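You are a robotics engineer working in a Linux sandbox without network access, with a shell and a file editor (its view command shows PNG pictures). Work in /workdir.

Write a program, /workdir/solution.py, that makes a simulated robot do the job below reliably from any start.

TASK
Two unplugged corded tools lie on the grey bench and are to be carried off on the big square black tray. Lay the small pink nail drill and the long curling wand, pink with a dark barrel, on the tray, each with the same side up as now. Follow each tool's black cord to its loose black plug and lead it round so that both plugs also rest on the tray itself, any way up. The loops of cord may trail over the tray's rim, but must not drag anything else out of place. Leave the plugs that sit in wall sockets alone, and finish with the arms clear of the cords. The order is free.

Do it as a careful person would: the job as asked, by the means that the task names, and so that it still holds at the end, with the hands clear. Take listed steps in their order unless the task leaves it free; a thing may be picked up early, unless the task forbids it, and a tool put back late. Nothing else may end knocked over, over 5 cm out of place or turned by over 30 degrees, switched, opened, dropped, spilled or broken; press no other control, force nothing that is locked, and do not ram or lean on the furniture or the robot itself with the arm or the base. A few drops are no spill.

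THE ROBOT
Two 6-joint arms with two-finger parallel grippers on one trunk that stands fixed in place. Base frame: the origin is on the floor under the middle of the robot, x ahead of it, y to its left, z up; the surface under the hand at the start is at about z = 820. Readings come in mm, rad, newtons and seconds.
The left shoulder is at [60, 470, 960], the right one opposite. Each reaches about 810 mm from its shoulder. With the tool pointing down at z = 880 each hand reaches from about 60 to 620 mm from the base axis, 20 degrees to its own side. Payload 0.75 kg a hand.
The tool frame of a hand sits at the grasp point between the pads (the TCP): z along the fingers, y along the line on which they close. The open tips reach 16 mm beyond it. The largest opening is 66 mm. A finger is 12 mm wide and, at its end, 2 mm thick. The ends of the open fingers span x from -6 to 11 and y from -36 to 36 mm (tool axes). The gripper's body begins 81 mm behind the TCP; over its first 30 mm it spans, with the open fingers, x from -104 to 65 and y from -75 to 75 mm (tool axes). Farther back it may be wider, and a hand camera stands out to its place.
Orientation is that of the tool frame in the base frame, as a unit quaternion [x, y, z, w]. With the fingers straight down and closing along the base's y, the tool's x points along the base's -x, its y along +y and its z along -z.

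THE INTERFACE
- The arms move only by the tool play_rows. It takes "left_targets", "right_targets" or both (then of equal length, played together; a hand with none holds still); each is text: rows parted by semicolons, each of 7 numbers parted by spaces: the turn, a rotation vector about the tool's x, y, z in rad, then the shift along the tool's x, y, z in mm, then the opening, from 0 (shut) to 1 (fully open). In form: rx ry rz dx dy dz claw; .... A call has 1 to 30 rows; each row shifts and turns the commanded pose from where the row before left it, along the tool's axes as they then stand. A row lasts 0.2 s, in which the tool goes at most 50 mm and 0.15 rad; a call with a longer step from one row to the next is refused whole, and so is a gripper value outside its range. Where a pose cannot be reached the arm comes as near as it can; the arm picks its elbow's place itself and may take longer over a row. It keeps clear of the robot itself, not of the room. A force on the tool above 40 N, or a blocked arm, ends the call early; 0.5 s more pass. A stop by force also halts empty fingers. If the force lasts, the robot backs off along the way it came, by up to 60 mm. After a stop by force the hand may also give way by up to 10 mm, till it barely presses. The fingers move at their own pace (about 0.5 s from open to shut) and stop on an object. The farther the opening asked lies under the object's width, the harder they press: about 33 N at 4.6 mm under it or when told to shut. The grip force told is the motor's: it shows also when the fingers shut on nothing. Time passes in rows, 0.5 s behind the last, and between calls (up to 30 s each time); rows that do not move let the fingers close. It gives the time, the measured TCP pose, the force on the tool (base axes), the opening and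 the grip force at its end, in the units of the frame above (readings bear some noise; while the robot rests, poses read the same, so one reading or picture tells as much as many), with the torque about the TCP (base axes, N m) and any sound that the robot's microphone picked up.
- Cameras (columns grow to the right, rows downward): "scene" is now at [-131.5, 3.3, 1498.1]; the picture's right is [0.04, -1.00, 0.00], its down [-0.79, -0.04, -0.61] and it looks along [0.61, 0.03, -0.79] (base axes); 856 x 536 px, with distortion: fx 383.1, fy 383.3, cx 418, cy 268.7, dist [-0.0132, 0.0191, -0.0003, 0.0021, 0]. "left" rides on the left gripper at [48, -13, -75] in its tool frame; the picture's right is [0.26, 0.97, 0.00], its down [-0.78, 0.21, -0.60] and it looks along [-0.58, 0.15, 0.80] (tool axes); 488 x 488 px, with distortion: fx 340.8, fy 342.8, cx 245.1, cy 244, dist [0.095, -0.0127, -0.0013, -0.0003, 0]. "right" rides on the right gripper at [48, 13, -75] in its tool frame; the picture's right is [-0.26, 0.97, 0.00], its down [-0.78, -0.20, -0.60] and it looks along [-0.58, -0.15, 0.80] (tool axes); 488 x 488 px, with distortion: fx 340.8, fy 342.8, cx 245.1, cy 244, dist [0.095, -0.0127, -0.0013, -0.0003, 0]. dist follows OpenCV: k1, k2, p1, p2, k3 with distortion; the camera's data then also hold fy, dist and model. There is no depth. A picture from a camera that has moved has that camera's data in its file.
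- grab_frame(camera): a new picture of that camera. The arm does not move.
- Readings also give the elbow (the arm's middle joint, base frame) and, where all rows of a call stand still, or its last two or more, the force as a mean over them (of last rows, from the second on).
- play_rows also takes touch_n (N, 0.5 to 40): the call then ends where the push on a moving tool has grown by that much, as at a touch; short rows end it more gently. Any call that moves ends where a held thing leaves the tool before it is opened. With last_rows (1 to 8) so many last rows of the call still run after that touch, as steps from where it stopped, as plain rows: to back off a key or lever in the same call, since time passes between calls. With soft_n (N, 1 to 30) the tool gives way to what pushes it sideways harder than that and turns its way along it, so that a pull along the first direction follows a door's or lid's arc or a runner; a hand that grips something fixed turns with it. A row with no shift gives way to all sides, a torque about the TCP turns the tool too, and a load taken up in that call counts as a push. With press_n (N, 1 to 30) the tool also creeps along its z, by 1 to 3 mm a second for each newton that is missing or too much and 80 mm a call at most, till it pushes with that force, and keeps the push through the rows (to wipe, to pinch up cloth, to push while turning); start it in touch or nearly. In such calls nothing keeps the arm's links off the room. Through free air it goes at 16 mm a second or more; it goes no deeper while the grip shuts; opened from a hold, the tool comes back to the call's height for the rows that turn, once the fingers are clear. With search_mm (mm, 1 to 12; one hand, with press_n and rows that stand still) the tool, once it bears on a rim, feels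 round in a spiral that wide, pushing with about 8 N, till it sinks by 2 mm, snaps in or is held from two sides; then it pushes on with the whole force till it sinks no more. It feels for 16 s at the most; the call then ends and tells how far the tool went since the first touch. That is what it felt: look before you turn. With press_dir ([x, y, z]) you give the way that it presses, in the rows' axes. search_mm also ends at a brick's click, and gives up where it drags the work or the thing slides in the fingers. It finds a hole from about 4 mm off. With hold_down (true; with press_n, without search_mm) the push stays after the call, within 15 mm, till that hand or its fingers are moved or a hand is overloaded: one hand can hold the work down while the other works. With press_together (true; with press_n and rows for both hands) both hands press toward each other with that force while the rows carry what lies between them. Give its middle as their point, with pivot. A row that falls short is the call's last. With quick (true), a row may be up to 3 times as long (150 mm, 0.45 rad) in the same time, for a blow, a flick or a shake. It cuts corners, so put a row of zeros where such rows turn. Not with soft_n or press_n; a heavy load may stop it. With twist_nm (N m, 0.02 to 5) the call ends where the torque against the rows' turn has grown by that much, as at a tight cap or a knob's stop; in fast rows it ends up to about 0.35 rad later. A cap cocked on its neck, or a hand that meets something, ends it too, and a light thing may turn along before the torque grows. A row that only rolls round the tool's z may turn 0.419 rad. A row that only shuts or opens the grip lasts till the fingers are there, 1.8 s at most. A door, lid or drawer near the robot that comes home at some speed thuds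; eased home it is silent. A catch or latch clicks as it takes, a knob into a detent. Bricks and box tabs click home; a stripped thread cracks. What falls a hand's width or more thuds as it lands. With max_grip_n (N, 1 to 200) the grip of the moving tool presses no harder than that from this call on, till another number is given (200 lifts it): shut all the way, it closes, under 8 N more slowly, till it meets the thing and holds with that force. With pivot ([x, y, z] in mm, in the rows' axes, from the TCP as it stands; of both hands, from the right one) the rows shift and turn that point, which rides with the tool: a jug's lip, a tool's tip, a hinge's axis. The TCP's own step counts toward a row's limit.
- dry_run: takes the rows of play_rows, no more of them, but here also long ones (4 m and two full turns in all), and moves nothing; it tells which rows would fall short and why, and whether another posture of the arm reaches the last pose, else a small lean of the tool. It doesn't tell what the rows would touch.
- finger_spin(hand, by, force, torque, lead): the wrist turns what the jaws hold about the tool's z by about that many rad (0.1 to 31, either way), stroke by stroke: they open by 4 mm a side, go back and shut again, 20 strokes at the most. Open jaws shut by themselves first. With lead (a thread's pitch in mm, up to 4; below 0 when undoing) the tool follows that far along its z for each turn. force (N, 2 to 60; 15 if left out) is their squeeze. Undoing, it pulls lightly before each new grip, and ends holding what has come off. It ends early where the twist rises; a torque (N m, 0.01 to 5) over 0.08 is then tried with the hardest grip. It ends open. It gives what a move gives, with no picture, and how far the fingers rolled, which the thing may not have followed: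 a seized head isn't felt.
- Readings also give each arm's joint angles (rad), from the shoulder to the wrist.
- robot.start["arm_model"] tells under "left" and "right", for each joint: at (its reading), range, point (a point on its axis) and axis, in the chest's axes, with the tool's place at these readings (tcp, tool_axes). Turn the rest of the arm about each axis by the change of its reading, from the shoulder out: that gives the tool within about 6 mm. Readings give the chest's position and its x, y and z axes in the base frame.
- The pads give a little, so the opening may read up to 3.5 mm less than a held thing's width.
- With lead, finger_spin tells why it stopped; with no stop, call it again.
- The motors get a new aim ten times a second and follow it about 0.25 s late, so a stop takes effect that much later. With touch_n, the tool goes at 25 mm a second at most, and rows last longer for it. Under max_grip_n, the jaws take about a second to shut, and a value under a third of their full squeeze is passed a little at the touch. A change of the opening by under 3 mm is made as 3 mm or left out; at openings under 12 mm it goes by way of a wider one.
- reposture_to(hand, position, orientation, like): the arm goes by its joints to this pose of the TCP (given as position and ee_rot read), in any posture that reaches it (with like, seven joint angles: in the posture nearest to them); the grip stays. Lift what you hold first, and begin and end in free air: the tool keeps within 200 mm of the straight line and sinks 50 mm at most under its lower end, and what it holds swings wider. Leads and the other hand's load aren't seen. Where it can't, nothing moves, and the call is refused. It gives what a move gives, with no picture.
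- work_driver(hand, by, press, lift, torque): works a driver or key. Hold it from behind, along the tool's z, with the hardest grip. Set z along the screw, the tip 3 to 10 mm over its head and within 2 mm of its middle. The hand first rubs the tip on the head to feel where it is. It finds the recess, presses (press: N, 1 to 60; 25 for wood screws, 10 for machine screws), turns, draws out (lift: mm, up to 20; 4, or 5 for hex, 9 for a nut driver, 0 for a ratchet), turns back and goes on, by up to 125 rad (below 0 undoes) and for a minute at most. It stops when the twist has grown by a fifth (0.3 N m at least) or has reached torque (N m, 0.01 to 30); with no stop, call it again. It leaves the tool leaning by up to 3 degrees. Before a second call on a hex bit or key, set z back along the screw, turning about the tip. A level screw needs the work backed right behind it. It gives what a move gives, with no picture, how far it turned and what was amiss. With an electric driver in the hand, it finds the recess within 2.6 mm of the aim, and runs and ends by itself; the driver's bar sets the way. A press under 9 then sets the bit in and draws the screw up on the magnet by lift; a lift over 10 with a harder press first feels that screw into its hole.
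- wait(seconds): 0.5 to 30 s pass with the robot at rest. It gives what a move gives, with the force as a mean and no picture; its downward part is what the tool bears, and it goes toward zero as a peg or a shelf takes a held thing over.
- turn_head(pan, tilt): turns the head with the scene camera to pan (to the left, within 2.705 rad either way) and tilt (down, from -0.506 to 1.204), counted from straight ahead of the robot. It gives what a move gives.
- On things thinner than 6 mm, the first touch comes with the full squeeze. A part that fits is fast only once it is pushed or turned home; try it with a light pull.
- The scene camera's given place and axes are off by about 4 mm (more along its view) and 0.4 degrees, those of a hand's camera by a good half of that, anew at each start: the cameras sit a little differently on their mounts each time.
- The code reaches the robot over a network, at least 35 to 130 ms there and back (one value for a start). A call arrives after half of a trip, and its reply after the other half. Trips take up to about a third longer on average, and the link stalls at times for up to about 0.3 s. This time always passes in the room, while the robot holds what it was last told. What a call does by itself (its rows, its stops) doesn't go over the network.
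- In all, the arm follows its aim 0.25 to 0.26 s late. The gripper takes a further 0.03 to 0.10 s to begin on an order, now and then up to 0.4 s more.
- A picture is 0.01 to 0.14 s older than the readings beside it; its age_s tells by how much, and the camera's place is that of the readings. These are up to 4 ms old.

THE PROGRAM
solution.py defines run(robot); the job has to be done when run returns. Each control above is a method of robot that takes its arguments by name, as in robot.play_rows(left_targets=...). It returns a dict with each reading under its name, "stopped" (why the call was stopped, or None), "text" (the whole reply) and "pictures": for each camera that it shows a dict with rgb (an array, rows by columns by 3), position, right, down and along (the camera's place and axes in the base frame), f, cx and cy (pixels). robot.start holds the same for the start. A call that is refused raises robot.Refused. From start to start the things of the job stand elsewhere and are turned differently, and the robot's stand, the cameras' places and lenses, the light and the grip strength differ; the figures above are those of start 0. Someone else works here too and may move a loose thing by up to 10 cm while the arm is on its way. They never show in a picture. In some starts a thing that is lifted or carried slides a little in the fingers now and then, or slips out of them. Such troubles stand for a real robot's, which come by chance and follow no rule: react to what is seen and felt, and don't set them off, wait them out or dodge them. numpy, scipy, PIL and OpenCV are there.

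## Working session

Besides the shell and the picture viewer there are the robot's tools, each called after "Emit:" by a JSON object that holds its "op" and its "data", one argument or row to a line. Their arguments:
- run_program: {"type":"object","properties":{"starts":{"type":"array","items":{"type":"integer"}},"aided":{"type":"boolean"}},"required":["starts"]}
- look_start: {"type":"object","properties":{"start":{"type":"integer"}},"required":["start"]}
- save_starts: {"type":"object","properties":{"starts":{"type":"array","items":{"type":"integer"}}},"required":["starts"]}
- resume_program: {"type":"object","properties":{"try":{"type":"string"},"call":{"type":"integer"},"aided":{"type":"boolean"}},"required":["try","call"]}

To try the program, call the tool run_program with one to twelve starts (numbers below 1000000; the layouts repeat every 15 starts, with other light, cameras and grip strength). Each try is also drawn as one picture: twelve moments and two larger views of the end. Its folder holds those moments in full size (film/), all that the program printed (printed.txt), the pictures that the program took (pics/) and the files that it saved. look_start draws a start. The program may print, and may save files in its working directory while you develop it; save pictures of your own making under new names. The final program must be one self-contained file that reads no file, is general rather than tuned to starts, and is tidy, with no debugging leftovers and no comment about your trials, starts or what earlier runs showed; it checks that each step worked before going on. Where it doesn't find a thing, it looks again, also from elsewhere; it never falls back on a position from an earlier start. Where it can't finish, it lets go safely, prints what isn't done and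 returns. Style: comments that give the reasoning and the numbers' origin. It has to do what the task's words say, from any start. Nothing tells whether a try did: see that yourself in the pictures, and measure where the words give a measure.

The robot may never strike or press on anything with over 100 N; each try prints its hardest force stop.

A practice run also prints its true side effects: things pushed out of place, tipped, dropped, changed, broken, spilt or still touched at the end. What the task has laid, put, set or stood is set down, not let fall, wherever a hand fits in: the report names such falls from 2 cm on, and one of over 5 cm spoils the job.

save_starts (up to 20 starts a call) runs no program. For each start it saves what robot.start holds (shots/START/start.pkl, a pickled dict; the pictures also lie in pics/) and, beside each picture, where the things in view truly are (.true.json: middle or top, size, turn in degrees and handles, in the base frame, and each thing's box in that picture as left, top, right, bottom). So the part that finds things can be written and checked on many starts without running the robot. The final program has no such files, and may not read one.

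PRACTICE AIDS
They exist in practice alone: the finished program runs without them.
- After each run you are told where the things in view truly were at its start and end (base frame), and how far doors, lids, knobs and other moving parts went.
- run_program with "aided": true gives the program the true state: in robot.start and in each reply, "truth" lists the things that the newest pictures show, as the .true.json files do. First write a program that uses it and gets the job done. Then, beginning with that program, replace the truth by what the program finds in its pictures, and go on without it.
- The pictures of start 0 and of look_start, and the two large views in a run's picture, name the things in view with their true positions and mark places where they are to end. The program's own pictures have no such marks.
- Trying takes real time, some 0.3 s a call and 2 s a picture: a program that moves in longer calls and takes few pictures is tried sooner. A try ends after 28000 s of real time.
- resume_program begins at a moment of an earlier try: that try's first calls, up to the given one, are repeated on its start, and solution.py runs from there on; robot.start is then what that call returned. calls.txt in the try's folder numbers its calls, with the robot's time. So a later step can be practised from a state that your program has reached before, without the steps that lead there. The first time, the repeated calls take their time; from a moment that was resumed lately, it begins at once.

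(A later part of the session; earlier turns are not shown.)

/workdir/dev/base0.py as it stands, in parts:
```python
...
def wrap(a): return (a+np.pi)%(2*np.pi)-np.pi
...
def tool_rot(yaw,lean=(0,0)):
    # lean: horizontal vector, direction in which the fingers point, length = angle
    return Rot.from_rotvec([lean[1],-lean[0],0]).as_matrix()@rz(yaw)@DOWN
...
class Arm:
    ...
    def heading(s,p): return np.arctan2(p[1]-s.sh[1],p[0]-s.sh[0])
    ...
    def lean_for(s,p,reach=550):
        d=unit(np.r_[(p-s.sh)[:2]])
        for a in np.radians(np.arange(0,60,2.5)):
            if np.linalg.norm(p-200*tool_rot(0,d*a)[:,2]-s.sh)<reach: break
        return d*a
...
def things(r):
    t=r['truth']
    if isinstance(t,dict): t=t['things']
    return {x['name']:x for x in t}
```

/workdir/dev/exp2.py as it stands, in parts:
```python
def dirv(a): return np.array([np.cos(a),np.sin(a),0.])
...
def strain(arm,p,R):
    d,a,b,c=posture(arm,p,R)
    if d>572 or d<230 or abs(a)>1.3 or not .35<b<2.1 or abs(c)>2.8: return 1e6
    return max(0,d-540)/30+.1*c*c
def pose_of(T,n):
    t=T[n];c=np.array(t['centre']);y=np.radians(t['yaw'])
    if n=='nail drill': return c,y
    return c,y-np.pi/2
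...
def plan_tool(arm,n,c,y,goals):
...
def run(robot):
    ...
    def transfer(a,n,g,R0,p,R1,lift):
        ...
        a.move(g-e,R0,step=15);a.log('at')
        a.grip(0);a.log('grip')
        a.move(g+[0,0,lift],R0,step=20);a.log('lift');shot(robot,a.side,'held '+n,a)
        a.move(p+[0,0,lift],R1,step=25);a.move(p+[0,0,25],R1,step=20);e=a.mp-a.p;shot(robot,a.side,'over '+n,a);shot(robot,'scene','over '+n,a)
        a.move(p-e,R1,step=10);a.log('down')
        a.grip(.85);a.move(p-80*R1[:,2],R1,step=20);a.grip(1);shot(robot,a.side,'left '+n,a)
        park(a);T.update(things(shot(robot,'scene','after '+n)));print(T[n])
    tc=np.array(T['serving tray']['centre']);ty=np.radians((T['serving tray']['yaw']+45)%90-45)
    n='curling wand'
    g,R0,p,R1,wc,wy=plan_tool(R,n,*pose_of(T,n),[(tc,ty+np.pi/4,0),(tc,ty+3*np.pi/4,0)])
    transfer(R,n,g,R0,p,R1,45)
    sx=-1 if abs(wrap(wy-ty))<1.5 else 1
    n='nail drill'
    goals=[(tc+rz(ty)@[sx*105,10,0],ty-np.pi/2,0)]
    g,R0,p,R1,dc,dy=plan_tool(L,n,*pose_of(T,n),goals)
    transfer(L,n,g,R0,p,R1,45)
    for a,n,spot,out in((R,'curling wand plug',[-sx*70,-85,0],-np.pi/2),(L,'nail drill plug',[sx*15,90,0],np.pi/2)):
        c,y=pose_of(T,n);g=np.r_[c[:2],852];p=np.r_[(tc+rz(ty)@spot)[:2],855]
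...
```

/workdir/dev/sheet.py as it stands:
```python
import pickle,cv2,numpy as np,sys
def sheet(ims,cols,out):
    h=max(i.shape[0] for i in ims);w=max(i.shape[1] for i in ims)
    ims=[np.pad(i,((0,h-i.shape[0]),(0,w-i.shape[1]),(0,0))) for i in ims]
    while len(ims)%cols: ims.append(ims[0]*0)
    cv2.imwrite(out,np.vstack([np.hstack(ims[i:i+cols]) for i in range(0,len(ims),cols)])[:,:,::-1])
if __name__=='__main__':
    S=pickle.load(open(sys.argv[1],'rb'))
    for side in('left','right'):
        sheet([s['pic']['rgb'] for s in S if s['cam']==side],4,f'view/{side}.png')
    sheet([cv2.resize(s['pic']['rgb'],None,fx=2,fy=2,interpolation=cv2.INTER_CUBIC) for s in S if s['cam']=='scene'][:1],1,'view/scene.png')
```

Emit:
{"op": "run_program", "data": {
  "starts": [0,4,8,12],
  "aided": true
}}

```text
start 0: the program ran to its end; ended at 98 s after 88 calls; force stops 0; side effects: none; picture: runs/004_start0/film.png
truly, at the start (base frame, mm): nail drill middle [411.0, 229.0, 834.0], turned 179.0 degrees; serving tray middle [397.0, -1.0, 827.0], turned -95.0 degrees; curling wand middle [479.0, -266.0, 841.0], turned -89.0 degrees; curling wand plug middle [330.0, -431.0, 841.0], turned -161.0 degrees; nail drill plug middle [457.0, 355.0, 843.0], turned 157.0 degrees; nail drill switch middle [415.0, 230.0, 851.0], turned to -12.0 degrees (shut -12.0, open 12.0); nail drill bit middle [314.0, 230.0, 834.0], turned to -0.0 degrees (shut 0.0, open 360.0); nail drill cord middle [334.0, 294.0, 834.0]; colour mixer paddle middle [662.0, 105.0, 1083.0], turned to 0.0 degrees (shut 0.0, open 360.0); colour mixer switch middle [604.0, 43.0, 841.0], turned to -12.0 degrees (shut -12.0, open 12.0); curling wand switch middle [548.0, -265.0,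 865.0], turned to -12.0 degrees (shut -12.0, open 12.0); sectioning clip lever middle [480.0, 447.0, 832.0], turned to -0.0 degrees (shut 0.0, open 30.0); sectioning clip middle [480.0, 447.0, 821.0], turned -93.0 degrees; sectioning clip lever middle [508.0, 445.0, 832.0], turned to -0.0 degrees (shut 0.0, open 30.0); sectioning clip middle [508.0, 445.0, 821.0], turned -91.0 degrees; curling wand cord middle [546.0, -421.0, 839.0]
truly, at the end (base frame, mm): nail drill middle [497.0, 17.0, 852.0], turned -110.0 degrees; serving tray middle [430.0, -31.0, 827.0], turned -89.0 degrees; curling wand middle [437.0, -57.0, 845.0], turned -117.0 degrees; curling wand plug middle [296.0, -111.0, 845.0], turned 178.0 degrees; nail drill plug middle [424.0, 94.0, 843.0], turned -168.0 degrees; sectioning clip lever middle [461.0, 439.0, 832.0], turned to -0.0 degrees (shut 0.0, open 30.0); sectioning clip middle [461.0, 439.0, 821.0], turned -112.0 degrees; sectioning clip lever middle [480.0, 555.0, 832.0], turned to -0.0 degrees (shut 0.0, open 30.0); colour scale tare button middle [504.0, -530.0, 839.0], slid to -0.0 (shut 0.0, open 2.0); sectioning clip lever middle [508.0, 445.0, 832.0], turned to -0.0 degrees (shut 0.0, open 30.0); sectioning clip middle [480.0, 555.0, 821.0], turned -92.0 degrees; sectioning clip middle [508.0, 445.0, 821.0], turned -91.0 degrees; sectioning clip lever middle [508.0, 555.0, 832.0], turned to -0.0 degrees (shut 0.0, open 30.0); sectioning clip middle [508.0, 555.0, 821.0], turned -85.0 degrees; colour scale middle [590.0, -475.0, 829.0], turned -90.0 degrees; curling wand cord middle [445.0, -211.0, 835.0]
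truly, parts that move: nail drill switch turns from -12 (shut) to 12 (open) degrees: -12 at the start, -12 to -12 on the way, -12 at the end; nail drill bit turns from 0 (shut) to 360 (open) degrees: -0 at the start, -21.7 to -0 on the way, -14.5 at the end; colour mixer paddle turns from 0 (shut) to 360 (open) degrees: 0 at the start, 0 to 0 on the way, 0 at the end; colour mixer switch turns from -12 (shut) to 12 (open) degrees: -12 at the start, -12 to -12 on the way, -12 at the end; curling wand switch turns from -12 (shut) to 12 (open) degrees: -12 at the start, -12 to -10.8 on the way, -12 at the end; sectioning clip lever turns from 0 (shut) to 30 (open) degrees: -0 at the start, -0 to -0 on the way, -0 at the end; sectioning clip lever turns from 0 (shut) to 30 (open) degrees: -0 at the start, -0 to -0 on the way, -0 at the end; sectioning clip lever turns from 0 (shut) to 30 (open) degrees: -0 at the start, -0 to -0 on the way, -0 at the end
640061795452 (array([ 5.02472001e+02, -1.89406008e-01,  8.27000000e+02]), np.float64(-1.658062789394613), array([22.5, 15. , 86. ]))
at left t 35.1 cmd [430.2 228.5 841.9] err [ 0.   0.  -1.8] rot [-0.1  0.5  0.3] F [13.1 -6.6  0.4] w 65.9 q [0.49 0.7  0.   1.31 0.18 1.49 0.43]
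grip left t 36.5 cmd [430.2 228.5 841.9] err [-0.2 -0.2 -2.1] rot [-0.3  0.5  0.2] F [17.3 -8.   3.1] w 27.8 q [0.49 0.7  0.   1.32 0.19 1.49 0.43]
lift left t 37.7 cmd [431.  228.7 886. ] err [ -4.4   1.7 -17.3] rot [ 0.4  2.  -0. ] F [ -2.5   1.1 -11.3] w 27.8 q [0.49 0.66 0.   1.28 0.19 1.58 0.44]
down left t 43.8 cmd [502.9  20.7 837.1] err [ 3.7 -4.7 22. ] rot [-1.6 -1.   0.4] F [ 13.3 -10.7  15.7] w 27.4 q [0.74 0.81 0.   1.06 0.23 0.81 2.06]
{'name': 'nail drill', 'centre': [497.0, 17.0, 852.0], 'size': [147.0, 40.0, 28.0], 'yaw': -110.0, 'tilt': 12, 'foot_top_z': [824.0, 881.0]}
curling wand plug 1.060187294666257 105.0
at right t 57.4 cmd [ 324.7 -430.4  846.6] err [1.7 2.4 5.3] rot [ 0.7 -0.6 -0.3] F [1.6 0.  6.5] w 65.5 q [ 0.15 -0.02  0.    2.37  0.02  0.78  0.77]
grip right t 59.0 cmd [ 324.7 -430.4  846.6] err [1.9 2.6 4.3] rot [ 0.7 -0.6 -0.3] F [-0.1 -2.5  6.1] w 35.1 q [ 0.15 -0.02  0.    2.37  0.02  0.78  0.77]
lift right t 60.8 cmd [ 326. -429.  952.] err [-1.8  0.8 -8.4] rot [ 0.5  1.4 -0.1] F [ 1.1  1.9 -9.1] w 35.1 q [ 0.15 -0.2   0.    2.19  0.01  1.18  0.77]
down right t 67.2 cmd [318.6 -79.6 848.3] err [2.7 1.3 6.7] rot [ 0.5 -0.3 -0.2] F [ 2.5  4.  10.3] w 35.1 q [ 0.98  0.52  0.    1.52  0.    1.09 -0.22]
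{'name': 'curling wand plug', 'centre': [296.0, -111.0, 845.0], 'size': [36.0, 40.0, 43.0], 'yaw': 179.0, 'tilt': 1, 'foot_top_z': [824.0, 867.0]}
nail drill plug 0.39440523266130234 -29.999999999999993
at left t 81.4 cmd [468.5 353.8 846.3] err [ 2.6 -3.7  6.8] rot [-1.1 -0.6 -0.2] F [ 3.9 -0.9  6.1] w 65.9 q [ 0.28  0.4   0.    1.74  0.02  0.99 -0.63]
grip left t 83.1 cmd [468.5 353.8 846.3] err [ 1.9 -3.6  5. ] rot [-1.  -0.4 -0.2] F [ 5.  -1.1  5. ] w 38.5 q [ 0.28  0.4   0.    1.74  0.02  0.99 -0.63]
lift left t 84.8 cmd [470. 352. 952.] err [ -2.3  -0.5 -16.6] rot [-0.3  1.9 -0.3] F [ -2.4  -0.1 -10.4] w 38.5 q [ 0.28  0.3   0.    1.59  0.02  1.28 -0.62]
down left t 90.7 cmd [419.7  88.4 847.1] err [-0.2 -2.1  9. ] rot [-0.8 -0.4  0. ] F [ 7.1 -5.9  8.5] w 38.5 q [ 0.82  0.7   0.    1.2   0.    1.23 -0.6 ]
{'name': 'nail drill plug', 'centre': [424.0, 94.0, 843.0], 'size': [36.0, 40.0, 43.0], 'yaw': -168.0, 'tilt': 32, 'foot_top_z': [814.0, 871.0]}

start 4: the program ran to its end; ended at 96 s after 88 calls; force stops 0; side effects: none; picture: runs/004_start4/film.png
truly, at the start (base frame, mm): nail drill middle [444.0, 230.0, 834.0], turned -18.0 degrees; serving tray middle [418.0, -17.0, 827.0], turned 171.0 degrees; curling wand middle [566.0, -336.0, 841.0], turned 88.0 degrees; curling wand plug middle [355.0, -335.0, 841.0], turned -47.0 degrees; nail drill plug middle [611.0, 242.0, 841.0], turned -133.0 degrees; curling wand cord middle [331.0, -199.0, 838.0]; curling wand switch middle [497.0, -334.0, 865.0], turned to -12.0 degrees (shut -12.0, open 12.0); nail drill switch middle [441.0, 230.0, 851.0], turned to -12.0 degrees (shut -12.0, open 12.0); nail drill bit middle [537.0, 199.0, 834.0], turned to -0.0 degrees (shut 0.0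, open 360.0); colour mixer switch middle [654.0, 43.0, 841.0], turned to -12.0 degrees (shut -12.0, open 12.0); colour mixer paddle middle [712.0, 105.0, 1083.0], turned to 0.0 degrees (shut 0.0, open 360.0); colour scale tare button middle [554.0, -530.0, 839.0], slid to -0.0 (shut 0.0, open 2.0); colour scale middle [640.0, -475.0, 829.0], turned -90.0 degrees; nail drill cord middle [475.0, 440.0, 827.0]; red tint pump middle [812.0, -135.0, 1023.0], slid to -0.0 (shut 0.0, open 14.0); developer pump middle [812.0, -295.0, 1023.0], slid to -0.0 (shut 0.0, open 14.0)
truly, at the end (base frame, mm): nail drill middle [319.0, 12.0, 857.0], turned -89.0 degrees; serving tray middle [418.0, -17.0, 827.0], turned 172.0 degrees; curling wand middle [422.0, -13.0, 845.0], turned 126.0 degrees; curling wand plug middle [483.0, -147.0, 844.0], turned -8.0 degrees; nail drill plug middle [416.0, 79.0, 845.0], turned 178.0 degrees; colour scale tare button middle [554.0, -530.0, 839.0], slid to -0.0 (shut 0.0, open 2.0); sectioning clip lever middle [561.0, 427.0, 832.0], turned to -0.0 degrees (shut 0.0, open 30.0); sectioning clip lever middle [551.0, 382.0, 832.0], turned to -0.0 degrees (shut 0.0, open 30.0); sectioning clip lever middle [558.0, 553.0, 832.0], turned to -0.0 degrees (shut 0.0, open 30.0); sectioning clip lever middle [538.0, 344.0, 832.0], turned to -0.0 degrees (shut 0.0, open 30.0); sectioning clip middle [561.0, 427.0, 821.0], turned -86.0 degrees; sectioning clip middle [551.0, 382.0, 821.0], turned -86.0 degrees; sectioning clip middle [558.0, 553.0, 821.0], turned -86.0 degrees; sectioning clip middle [538.0, 345.0, 822.0], turned -89.0 degrees; nail drill cord middle [450.0, 233.0, 830.0]; colour scale middle [640.0, -475.0, 829.0], turned -90.0 degrees
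truly, parts that move: curling wand switch turns from -12 (shut) to 12 (open) degrees: -12 at the start, -12 to 12 on the way, 12 at the end; nail drill switch turns from -12 (shut) to 12 (open) degrees: -12 at the start, -12 to -12 on the way, -12 at the end; nail drill bit turns from 0 (shut) to 360 (open) degrees: -0 at the start, -0 to 14.6 on the way, 9.3 at the end; colour mixer switch turns from -12 (shut) to 12 (open) degrees: -12 at the start, -12 to -12 on the way, -12 at the end; colour mixer paddle turns from 0 (shut) to 360 (open) degrees: 0 at the start, 0 to 0 on the way, 0 at the end; colour scale tare button slides from 0 (shut) to 2 (open) mm: -0 at the start, -0 to -0 on the way, -0 at the end; red tint pump slides from 0 (shut) to 14 (open) mm: -0 at the start, -0 to -0 on the way, -0 at the end; developer pump slides from 0 (shut) to 14 (open) mm: -0 at the start, -0 to -0 on the way, -0 at the end
l 1.521491416118443 (array([315.85706889,   9.30250224, 827.        ]), np.float64(-1.7278759594743862), array([  0.,   0., -81.]))
at left t 32.6 cmd [422.4 237.6 831.2] err [ 3.1 -2.   9.2] rot [-1.  -0.3  0.1] F [ 3.9 -1.8  5.9] w 65.9 q [0.56 0.44 0.   1.72 0.01 0.97 0.24]
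grip left t 33.8 cmd [422.4 237.6 831.2] err [ 3.  -2.   8.7] rot [-0.9 -0.4  0.1] F [-5.5  3.4  4. ] w 27.4 q [0.57 0.44 0.   1.72 0.01 0.97 0.25]
lift left t 34.9 cmd [425.  236.2 886. ] err [ -3.9   1.9 -15.7] rot [0.6 1.9 0.2] F [ -0.7   2.1 -11.6] w 27.4 q [0.57 0.4  0.   1.66 0.01 1.11 0.25]
down left t 39.9 cmd [316.1  31.9 833.7] err [ 5.9 -5.1 25.8] rot [-1.8 -1.1  0.4] F [ 4.6 -7.5 22.6] w 27.8 q [ 1.04  0.64  0.    1.29  0.    1.18 -0.68]
{'name': 'nail drill', 'centre': [323.0, 12.0, 857.0], 'size': [147.0, 40.0, 28.0], 'yaw': -95.0, 'tilt': 13, 'foot_top_z': [827.0, 887.0]}
curling wand plug 0.6336895874607607 59.99999999999999
at right t 57.5 cmd [ 350.4 -324.   845.2] err [3.7 2.1 6.6] rot [ 1.  -0.8 -0.1] F [3.5 2.  7.8] w 65.9 q [0.46 0.14 0.   2.15 0.01 0.83 0.37]
grip right t 58.6 cmd [ 350.4 -324.   845.2] err [4.  1.7 5.6] rot [ 0.7 -0.9  0. ] F [5.5 0.5 9.1] w 39.2 q [0.46 0.14 0.   2.15 0.01 0.83 0.37]
lift right t 60.3 cmd [ 354. -322.  952.] err [-2.7 -0.2 -9.6] rot [-0.3  1.1 -0.2] F [ -0.5   0.4 -12. ] w 39.2 q [ 0.47 -0.01  0.    1.99  0.    1.19  0.38]
down right t 66.0 cmd [ 471.5 -112.4  847.5] err [ 3.7  1.9 10. ] rot [ 0.8 -1.1  0.1] F [7.4 4.5 6.2] w 39.2 q [ 0.71  0.71  0.    1.17 -0.    1.15 -0.42]
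{'name': 'curling wand plug', 'centre': [483.0, -147.0, 844.0], 'size': [36.0, 40.0, 43.0], 'yaw': -8.0, 'tilt': 25, 'foot_top_z': [816.0, 872.0]}
nail drill plug 0.4913027392686175 -45.00000000000003
at left t 79.1 cmd [613.2 241.8 849.3] err [-3.5 -0.2  3.2] rot [-0.7  0.7  0.3] F [-19.8   8.5   1.7] w 65.9 q [ 0.39  0.74  0.    1.18  0.01  0.88 -0.36]
grip left t 80.8 cmd [613.2 241.8 849.3] err [-1.6 -1.1  2.6] rot [-0.5  0.4  0.1] F [-21.7   9.8   0.3] w 35.5 q [ 0.39  0.74  0.    1.17  0.01  0.88 -0.36]
lift left t 82.5 cmd [611. 242. 952.] err [ -1.5  -1.  -25.9] rot [ 0.4  2.9 -0.1] F [-1.7  0.3 -9.4] w 35.5 q [ 0.39  0.7   0.    0.99  0.01  1.16 -0.36]
down left t 88.2 cmd [415.4  76.5 844.3] err [ 2.7 -3.8 11.1] rot [-0.7 -0.3  0.2] F [ 5.  -5.4  9.6] w 35.5 q [ 0.84  0.7   0.    1.19  0.    1.19 -0.7 ]
{'name': 'nail drill plug', 'centre': [416.0, 79.0, 845.0], 'size': [36.0, 40.0, 43.0], 'yaw': 178.0, 'tilt': 7, 'foot_top_z': [822.0, 869.0]}

start 8: the program ran to its end; ended at 97 s after 88 calls; force stops 0; side effects: none; picture: runs/004_start8/film.png
truly, at the start (base frame, mm): nail drill middle [367.0, 238.0, 834.0], turned -11.0 degrees; serving tray middle [420.0, 0.0, 827.0], turned 0.0 degrees; curling wand middle [357.0, -197.0, 841.0], turned -91.0 degrees; curling wand plug middle [466.0, -303.0, 841.0], turned -171.0 degrees; nail drill plug middle [613.0, 338.0, 841.0], turned -135.0 degrees; curling wand switch middle [426.0, -199.0, 865.0], turned to -12.0 degrees (shut -12.0, open 12.0); nail drill switch middle [363.0, 238.0, 851.0], turned to -12.0 degrees (shut -12.0, open 12.0); nail drill bit middle [462.0, 219.0, 834.0], turned to 0.0 degrees (shut 0.0, open 360.0); colour mixer paddle middle [662.0, 155.0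, 1083.0], turned to 0.0 degrees (shut 0.0, open 360.0); colour mixer switch middle [604.0, 93.0, 841.0], turned to -12.0 degrees (shut -12.0, open 12.0); curling wand cord middle [636.0, -207.0, 828.0]; nail drill cord middle [410.0, 499.0, 831.0]; red tint pump middle [762.0, -85.0, 1023.0], slid to -0.0 (shut 0.0, open 14.0); sectioning clip lever middle [480.0, 495.0, 832.0], turned to -0.0 degrees (shut 0.0, open 30.0); sectioning clip middle [480.0, 495.0, 821.0], turned -93.0 degrees; sectioning clip lever middle [508.0, 495.0, 832.0], turned to -0.0 degrees (shut 0.0, open 30.0)
truly, at the end (base frame, mm): nail drill middle [525.0, 21.0, 838.0], turned -65.0 degrees; serving tray middle [414.0, 8.0, 827.0], turned 1.0 degrees; curling wand middle [410.0, 0.0, 845.0], turned -129.0 degrees; curling wand plug middle [380.0, -112.0, 848.0], turned -26.0 degrees; nail drill plug middle [434.0, 89.0, 845.0], turned 178.0 degrees; sectioning clip lever middle [481.0, 471.0, 832.0], turned to -0.0 degrees (shut 0.0, open 30.0); colour scale tare button middle [504.0, -480.0, 839.0], slid to -0.0 (shut 0.0, open 2.0); sectioning clip middle [481.0, 471.0, 821.0], turned -90.0 degrees; sectioning clip lever middle [475.0, 571.0, 832.0], turned to -0.0 degrees (shut 0.0, open 30.0); sectioning clip lever middle [508.0, 495.0, 832.0], turned to -0.0 degrees (shut 0.0, open 30.0); sectioning clip middle [475.0, 571.0, 821.0], turned -87.0 degrees; sectioning clip middle [508.0, 495.0, 821.0], turned -91.0 degrees; sectioning clip lever middle [508.0, 604.0, 832.0], turned to -0.0 degrees (shut 0.0, open 30.0); sectioning clip middle [508.0, 605.0, 821.0], turned -85.0 degrees; nail drill cord middle [473.0, 266.0, 831.0]; colour scale middle [590.0, -425.0, 829.0], turned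 -90.0 degrees
truly, parts that move: curling wand switch turns from -12 (shut) to 12 (open) degrees: -12 at the start, -12 to -12 on the way, -12 at the end; nail drill switch turns from -12 (shut) to 12 (open) degrees: -12 at the start, -12 to -12 on the way, -12 at the end; nail drill bit turns from 0 (shut) to 360 (open) degrees: 0 at the start, -15.4 to 0 on the way, -15 at the end; colour mixer paddle turns from 0 (shut) to 360 (open) degrees: 0 at the start, 0 to 0 on the way, 0 at the end; colour mixer switch turns from -12 (shut) to 12 (open) degrees: -12 at the start, -12 to -12 on the way, -12 at the end; red tint pump slides from 0 (shut) to 14 (open) mm: -0 at the start, -0 to -0 on the way, -0 at the end; sectioning clip lever turns from 0 (shut) to 30 (open) degrees: -0 at the start, -0 to -0 on the way, -0 at the end; sectioning clip lever turns from 0 (shut) to 30 (open) degrees: -0 at the start, -0 to -0 on the way, -0 at the end
67.0]}
nail drill 5.060421537530606 (array([525.,  10., 827.]), np.float64(-1.5707963267948966), array([ 30.,  15., -79.]))
at left t 32.4 cmd [347.5 242.5 834.7] err [-1.9  0.9  3. ] rot [-0.4 -0.1 -0. ] F [-11.6   8.4   6.6] w 66.0 q [ 0.84  0.13  0.    2.37 -0.98  0.37  1.53]
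grip left t 33.6 cmd [347.5 242.5 834.7] err [-1.1  0.2  3. ] rot [-0.4 -0.2 -0.1] F [-9.7  6.3  2.7] w 27.5 q [ 0.83  0.13  0.    2.36 -0.99  0.36  1.53]
lift left t 34.7 cmd [347.4 241.8 886. ] err [ -3.3   3.4 -10. ] rot [ 1.   1.2 -0.2] F [ -0.4   1.4 -11.5] w 27.5 q [ 0.83  0.02  0.    2.32 -0.67  0.49  1.18]
down left t 40.6 cmd [525.2  32.7 836.1] err [ 2.5 -5.8 21.3] rot [-1.5 -0.9  0.2] F [ 4.2 -3.6 14.5] w 27.5 q [ 0.68  0.81  0.    1.11  0.41  0.7  -1.2 ]
{'name': 'nail drill', 'centre': [526.0, 21.0, 838.0], 'size': [147.0, 40.0, 28.0], 'yaw': -67.0, 'tilt': 0, 'foot_top_z': [824.0, 852.0]}
curling wand plug 1.7538132652517024 149.99999999999997
at right t 56.3 cmd [ 463.3 -311.   843.9] err [2.4 1.8 7.9] rot [ 1.  -0.6 -0. ] F [3.8 1.4 5.8] w 65.6 q [0.37 0.42 0.   1.7  0.01 1.   1.76]
grip right t 57.5 cmd [ 463.3 -311.   843.9] err [2.6 1.9 6.1] rot [ 0.9 -0.6 -0. ] F [8.9 1.9 7.8] w 35.0 q [0.37 0.43 0.   1.7  0.01 1.   1.76]
lift right t 59.2 cmd [ 465. -310.  952.] err [ -3.   -0.5 -15.5] rot [-0.2  1.9 -0. ] F [-0.7 -0.8 -9.7] w 35.0 q [0.37 0.33 0.   1.55 0.01 1.3  1.77]
down right t 66.6 cmd [347.5 -85.9 845.7] err [3.3 1.6 9.4] rot [ 0.5 -0.5 -0.5] F [2.2 1.5 7.5] w 35.0 q [ 0.92  0.56  0.    1.45 -0.    1.12 -0.29]
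{'name': 'curling wand plug', 'centre': [380.0, -112.0, 848.0], 'size': [36.0, 40.0, 43.0], 'yaw': -26.0, 'tilt': 90, 'foot_top_z': [824.0, 871.0]}
nail drill plug 0.30215927461876385 -15.000000000000009
at left t 80.4 cmd [616.9 335.5 846.4] err [-0.2 -0.5  3.5] rot [-0.6  0.3  0.3] F [-6.4  0.9  4.1] w 66.0 q [ 0.23  0.74  0.    1.16  0.01  1.03 -0.78]
grip left t 81.6 cmd [616.9 335.5 846.4] err [ 1.3 -1.2  3.3] rot [-0.7 -0.1  0.3] F [11.6 -3.2  8.2] w 35.7 q [ 0.24  0.74  0.    1.16  0.01  1.02 -0.78]
lift left t 83.3 cmd [617. 335. 952.] err [ -3.6   0.3 -26.7] rot [0.  2.6 0.1] F [-1.9  0.9 -9.7] w 35.7 q [ 0.24  0.69  0.    0.98  0.01  1.3  -0.78]
down left t 89.6 cmd [432.9  90.7 848.8] err [ 2.4 -1.   6. ] rot [-0.5 -0.3  0.1] F [ 3.6 -3.1  5.5] w 35.7 q [ 0.79  0.7   0.    1.19  0.    1.19 -0.48]
{'name': 'nail drill plug', 'centre': [434.0, 89.0, 845.0], 'size': [36.0, 40.0, 43.0], 'yaw': 178.0, 'tilt': 8, 'foot_top_z': [821.0, 869.0]}

start 12: the program ran to its end; ended at 97 s after 88 calls; force stops 0; side effects: none; picture: runs/004_start12/film.png
truly, at the start (base frame, mm): nail drill middle [430.0, 249.0, 834.0], turned 4.0 degrees; serving tray middle [470.0, 50.0, 827.0], turned 0.0 degrees; curling wand middle [376.0, -188.0, 843.0], turned 85.0 degrees; curling wand plug middle [269.0, -314.0, 841.0], turned 101.0 degrees; nail drill plug middle [489.0, 471.0, 839.0], turned 17.0 degrees; nail drill switch middle [426.0, 248.0, 851.0], turned to -12.0 degrees (shut -12.0, open 12.0); nail drill bit middle [527.0, 256.0, 834.0], turned to 0.0 degrees (shut 0.0, open 360.0); curling wand switch middle [304.0, -181.0, 860.0], turned to -12.0 degrees (shut -12.0, open 12.0); nail drill cord middle [554.0, 385.0, 842.0]; colour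 mixer switch middle [654.0, 143.0, 841.0], turned to -12.0 degrees (shut -12.0, open 12.0); colour mixer paddle middle [712.0, 205.0, 1083.0], turned to 0.0 degrees (shut 0.0, open 360.0); curling wand cord middle [231.0, -298.0, 754.0]; sectioning clip lever middle [530.0, 545.0, 832.0], turned to -0.0 degrees (shut 0.0, open 30.0); sectioning clip middle [530.0, 545.0, 821.0], turned -93.0 degrees; sectioning clip lever middle [558.0, 545.0, 832.0], turned to -0.0 degrees (shut 0.0, open 30.0); sectioning clip middle [558.0, 545.0, 821.0], turned -91.0 degrees
truly, at the end (base frame, mm): nail drill middle [365.0, 97.0, 852.0], turned -70.0 degrees; serving tray middle [468.0, 49.0, 827.0], turned 0.0 degrees; curling wand middle [467.0, 47.0, 845.0], turned 135.0 degrees; curling wand plug middle [517.0, -70.0, 845.0], turned 86.0 degrees; nail drill plug middle [460.0, 142.0, 843.0], turned 113.0 degrees; sectioning clip lever middle [530.0, 545.0, 832.0], turned to -0.0 degrees (shut 0.0, open 30.0); colour scale tare button middle [554.0, -430.0, 839.0], slid to -0.0 (shut 0.0, open 2.0); sectioning clip middle [530.0, 545.0, 821.0], turned -93.0 degrees; sectioning clip lever middle [558.0, 545.0, 832.0], turned to -0.0 degrees (shut 0.0, open 30.0); sectioning clip middle [558.0, 545.0, 821.0], turned -91.0 degrees; sectioning clip lever middle [530.0, 655.0, 832.0], turned to -0.0 degrees (shut 0.0, open 30.0); sectioning clip middle [530.0, 655.0, 821.0], turned -92.0 degrees; nail drill cord middle [521.0, 244.0, 842.0]; sectioning clip lever middle [558.0, 655.0, 832.0], turned to -0.0 degrees (shut 0.0, open 30.0); sectioning clip middle [558.0, 655.0, 821.0], turned -85.0 degrees; curling wand cord middle [382.0, -160.0, 835.0]
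truly, parts that move: nail drill switch turns from -12 (shut) to 12 (open) degrees: -12 at the start, -12 to -12 on the way, -12 at the end; nail drill bit turns from 0 (shut) to 360 (open) degrees: 0 at the start, 0 to 27.5 on the way, 18.6 at the end; curling wand switch turns from -12 (shut) to 12 (open) degrees: -12 at the start, -12 to -12 on the way, -12 at the end; colour mixer switch turns from -12 (shut) to 12 (open) degrees: -12 at the start, -12 to -12 on the way, -12 at the end; colour mixer paddle turns from 0 (shut) to 360 (open) degrees: 0 at the start, 0 to 0 on the way, 0 at the end; sectioning clip lever turns from 0 (shut) to 30 (open) degrees: -0 at the start, -0 to -0 on the way, -0 at the end; sectioning clip lever turns from 0 (shut) to 30 (open) degrees: -0 at the start, -0 to -0 on the way, -0 at the end; sectioning clip lever turns from 0 (shut) to 30 (open) degrees: -0 at the start, -0 to -0 on the way, -0 at the end
t': 2, 'foot_top_z': [818.0, 872.0]}
nail drill 1.8095583909425987 (array([365.,  60., 827.]), np.float64(-1.5707963267948966), array([  0.,   0., -94.]))
at left t 33.2 cmd [407.  249.5 833.4] err [ 3.2 -2.1  7.8] rot [-0.6 -0.5  0. ] F [ 2.7 -2.1  5.6] w 66.0 q [0.56 0.39 0.   1.8  0.   0.94 0.63]
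grip left t 34.5 cmd [407.  249.5 833.4] err [ 3.  -1.7  7. ] rot [-0.3 -0.7  0.2] F [ 6.4 -1.2  8.5] w 28.3 q [0.56 0.39 0.   1.81 0.   0.93 0.64]
lift left t 35.7 cmd [410.  247.6 886. ] err [ -3.4   2.3 -14. ] rot [1.  1.5 0.2] F [ -0.6   1.2 -11. ] w 28.2 q [ 0.56  0.35  0.    1.75 -0.    1.08  0.64]
down left t 41.1 cmd [361.4  80.4 837.2] err [ 6.1 -2.  16.5] rot [-0.8 -1.3  0.5] F [ 5.3 -6.1 19.8] w 27.4 q [ 0.91  0.6   0.    1.39 -0.01  1.13 -0.65]
{'name': 'nail drill', 'centre': [366.0, 97.0, 852.0], 'size': [147.0, 40.0, 28.0], 'yaw': -70.0, 'tilt': 11, 'foot_top_z': [824.0, 880.0]}
curling wand plug 1.3523082950359477 -74.99999999999999
at right t 54.5 cmd [ 266.4 -315.5  846.2] err [2.8 3.1 5.7] rot [ 1.1 -0.5 -0. ] F [0.6 1.4 7.9] w 65.5 q [ 0.64 -0.05  0.    2.4   0.01  0.78  0.45]
grip right t 55.7 cmd [ 266.4 -315.5  846.2] err [2.6 2.9 5. ] rot [ 1.1 -0.5 -0. ] F [-0.3 -0.6  9.6] w 35.1 q [ 0.64 -0.04  0.    2.4   0.01  0.77  0.45]
lift right t 57.4 cmd [ 268. -314.  952.] err [-2.6 -0.3 -6.9] rot [-0.1  1.3  0.1] F [ 1.6  1.7 -9.1] w 35.1 q [ 0.64 -0.24  0.    2.22  0.01  1.18  0.46]
down right t 64.3 cmd [539.3 -34.7 848.7] err [1.7 0.9 9.7] rot [ 0.7 -0.2 -0. ] F [2.3 3.1 6.4] w 35.1 q [0.74 0.8  0.   1.11 0.01 0.65 1.86]
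{'name': 'curling wand plug', 'centre': [517.0, -70.0, 845.0], 'size': [36.0, 40.0, 43.0], 'yaw': 86.0, 'tilt': 5, 'foot_top_z': [822.0, 868.0]}
nail drill plug 1.9445947387210447 135.0
at left t 79.6 cmd [486.6 470.8 847.2] err [ 3.  -1.7  4.6] rot [-0.6 -0.4  0.1] F [3.8 0.2 5.9] w 66.0 q [-0.    0.41  0.    1.72  0.01  1.   -1.34]
grip left t 81.3 cmd [486.6 470.8 847.2] err [ 3.  -1.7  3.5] rot [-0.6 -0.7  0.1] F [10.7 -1.  10. ] w 35.5 q [-0.    0.41  0.    1.73  0.01  0.99 -1.34]
lift left t 83.1 cmd [489. 470. 952.] err [ -2.2  -0.4 -16.9] rot [-0.6  1.8 -0. ] F [-1.   0.  -9.6] w 35.5 q [-0.    0.31  0.    1.58  0.01  1.29 -1.33]
down left t 90.1 cmd [453.4 139.8 849.3] err [3.5 0.4 7.1] rot [-0.2 -0.4 -0.1] F [ 5.7 -3.8  7.6] w 35.2 q [0.7  0.67 0.   1.25 0.   1.22 1.72]
{'name': 'nail drill plug', 'centre': [460.0, 142.0, 843.0], 'size': [36.0, 40.0, 43.0], 'yaw': 113.0, 'tilt': 29, 'foot_top_z': [815.0, 872.0]}
```

```bash
cd /workdir; cat > dev/seq.py <<'E'
import pickle,cv2,numpy as np,sys
from sheet import sheet
def proj(p,P):
    R=np.c_[p['right'],p['down'],p['along']]
    q=(P-p['position'])@R
    x,y=q[...,0]/q[...,2],q[...,1]/q[...,2]
    k1,k2,p1,p2,k3=p['dist'];r2=x*x+y*y;g=1+k1*r2+k2*r2*r2
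    return np.stack([p['f']*(x*g+2*p1*x*y+p2*(r2+2*x*x))+p['cx'],p['fy']*(y*g+p1*(r2+2*y*y)+2*p2*x*y)+p['cy']],-1)
def ortho(p,s=2.8,z=830):
    X,Y=np.meshgrid(np.arange(860,120,-s),np.arange(720,-620,-s),indexing='ij')
    im=cv2.remap(p['rgb'],proj(p,np.stack([X,Y,X*0+z],-1)).astype('f4'),None,cv2.INTER_CUBIC)
    return (255*(im/255.)**.6).astype('u1')
if __name__=='__main__':
    ims=[]
    for d in sys.argv[1:]:
        S=pickle.load(open(d+'/shots.pkl','rb'))
        ims.append([ortho(s['pic']) for s in S if s['cam']=='scene' and not s['tag'].startswith('over')][:5])
    sheet([ims[j][i] for i in range(5) for j in range(len(ims))],len(ims),'view/o.png')
E
python3 dev/seq.py runs/004_start{0,4,8,12}; head -7 runs/004_start{0,4}/printed.txt | cut -c1-200
```

```text
==> runs/004_start0/printed.txt <==
curling wand 3.0378986263324967 (array([397.,  -1., 827.]), np.float64(2.2689280275926285), array([  0., -10., -51.]))
at right t 12.0 cmd [ 519.2 -264.5  841. ] err [1.8 1.5 6.3] rot [ 0.7 -0.3 -0.2] F [4.1 0.3 5.8] w 65.9 q [0.42 0.64 0.   1.33 0.01 1.16 0.4 ]
grip right t 13.7 cmd [ 519.2 -264.5  841. ] err [1.6 1.2 5.6] rot [ 0.5 -0.3 -0.2] F [3.9 1.  5.7] w 33.7 q [0.42 0.64 0.   1.33 0.01 1.16 0.4 ]
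lift right t 14.9 cmd [ 521.  -265.3  892. ] err [ -6.1  -0.5 -25.6] rot [-0.7  2.7 -0.2] F [  1.3   0.7 -12.1] w 33.7 q [0.42 0.63 0.   1.28 0.01 1.28 0.4 ]
down right t 19.8 cmd [422.6 -31.9 847.7] err [ 2.5 -0.1  6.3] rot [-0.1 -0.4  0.5] F [ 6.9  5.5 10.6] w 33.7 q [ 0.89  0.75  0.    1.12 -0.04  1.1   1.77]
{'name': 'curling wand', 'centre': [388.0, -5.0, 845.0], 'size': [60.0, 300.0, 42.0], 'yaw': -131.0, 'tilt': 0, 'foot_top_z': [824.0, 866.0]}
nail drill 6.213640061795452 (array([ 5.02472001e+02, -1.89406008e-01,  8.27000000e+02]), np.float64(-1.658062789394613), array([22.5, 15. , 86. ]))

==> runs/004_start4/printed.txt <==
curling wand 0.9728100898026056 (array([418., -17., 827.]), np.float64(0.6283185307179586), array([ 7.5,  0. , 38. ]))
at right t 11.6 cmd [ 522.3 -336.9  840.1] err [1.7 3.7 7. ] rot [ 0.8 -0.4 -0. ] F [5.1 1.6 4.9] w 65.9 q [ 0.3   0.5   0.    1.59 -0.04  0.92  0.36]
grip right t 13.2 cmd [ 522.3 -336.9  840.1] err [2.  2.6 6.2] rot [ 0.7 -0.5 -0.1] F [4.9 1.6 7.2] w 33.7 q [ 0.3   0.5   0.    1.59 -0.04  0.91  0.36]
lift right t 14.3 cmd [ 524.  -334.5  892. ] err [ -6.8  -2.4 -24.2] rot [-0.4  2.6 -0.3] F [ -1.3  -1.1 -13.2] w 33.7 q [ 0.3   0.48  0.    1.55 -0.04  1.04  0.36]
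down right t 19.5 cmd [380.9 -39.2 845.9] err [ 4.7 -0.7  7.2] rot [ 0.3 -0.2 -0. ] F [4.5 2.8 7.5] w 34.0 q [ 0.94  0.67  0.    1.26 -0.04  1.08  0.33]
{'name': 'curling wand', 'centre': [422.0, -12.0, 845.0], 'size': [60.0, 300.0, 42.0], 'yaw': 126.0, 'tilt': 4, 'foot_top_z': [814.0, 875.0]}
nail drill 1.521491416118443 (array([315.85706889,   9.30250224, 827.        ]), np.float64(-1.7278759594743862), array([  0.,   0., -81.]))
```

View /workdir/view/o.png

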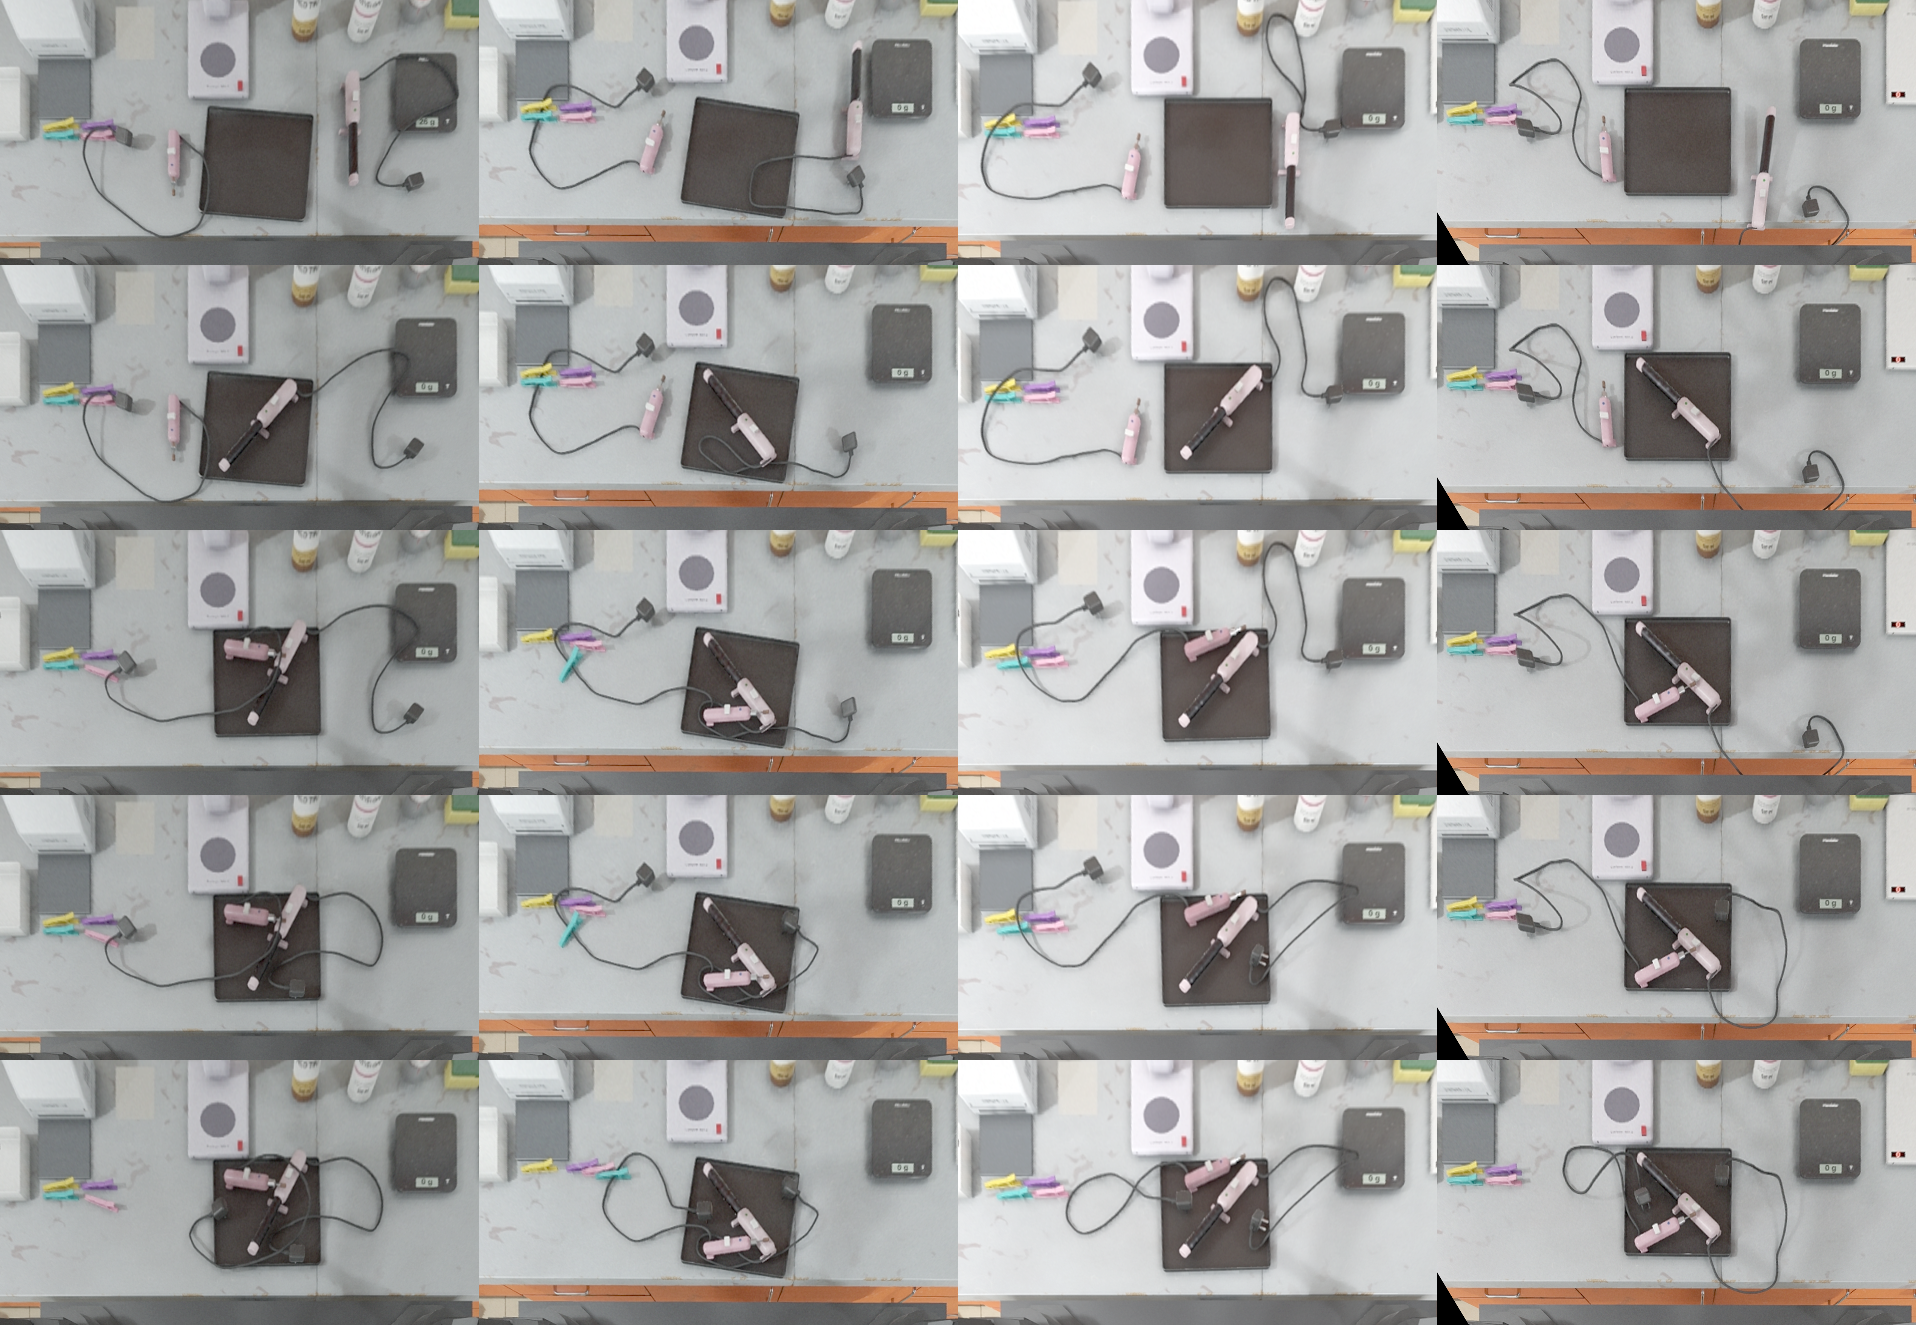

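```bash
cd /workdir; python3 - <<'E'
s=open('dev/exp2.py').read()
i=s.index("    n='curling wand'\n")
s=s[:i]+'''    W=plan_tool(R,'curling wand',*pose_of(T,'curling wand'),[(tc,ty+np.pi/4,0),(tc,ty+3*np.pi/4,0)])
    wy=W[5];v=dirv(wy+np.pi/2);v=v*np.sign(v[1])
    def plug(a,n,spot,out,lift):
        c,y=pose_of(T,n);g=np.r_[c[:2],852];p=np.r_[spot[:2],855]
        best=(1e9,)
        for flip in(0,np.pi):
            R0=tool_rot(y+flip,a.lean_for(g+[0,0,lift],565))
            for turn in np.radians(np.arange(-150,151,15)):
                R1=tool_rot(y+flip+turn,a.lean_for(p+[0,0,lift],565))
                t=a.heading(p)+wrap(y+flip+turn-a.heading(p))-a.heading(g)-wrap(y+flip-a.heading(g))
                s=strain(a,g,R0)+strain(a,p,R1)+.5*abs(t)+.4*wrap(y+turn-ty-out)**2
                if s<best[0]: best=(s,R0,R1,t)
        print(n,best[0],np.degrees(best[3]))
        transfer(a,n,g,best[1],p,best[2],lift)
    plug(L,'nail drill plug',tc+135*v,np.pi/2,250)
    transfer(R,'curling wand',*W[:4],75)
    n='nail drill'
    goals=[(tc+70*v-12*dirv(y),y,0) for y in(wy,wy+np.pi)]
    transfer(L,n,*plan_tool(L,n,*pose_of(T,n),goals)[:4],90)
    plug(R,'curling wand plug',tc-100*v,-np.pi/2,120)
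    pickle.dump(things(robot.start),open('t0.pkl','wb'))
def print(*a):
    open('log.txt','a').write(' '.join(map(str,a))+'\\n')
'''
open('dev/exp3.py','w').write(s)
E
cat dev/base0.py dev/exp3.py > solution.py
```

```text
(no output)
```

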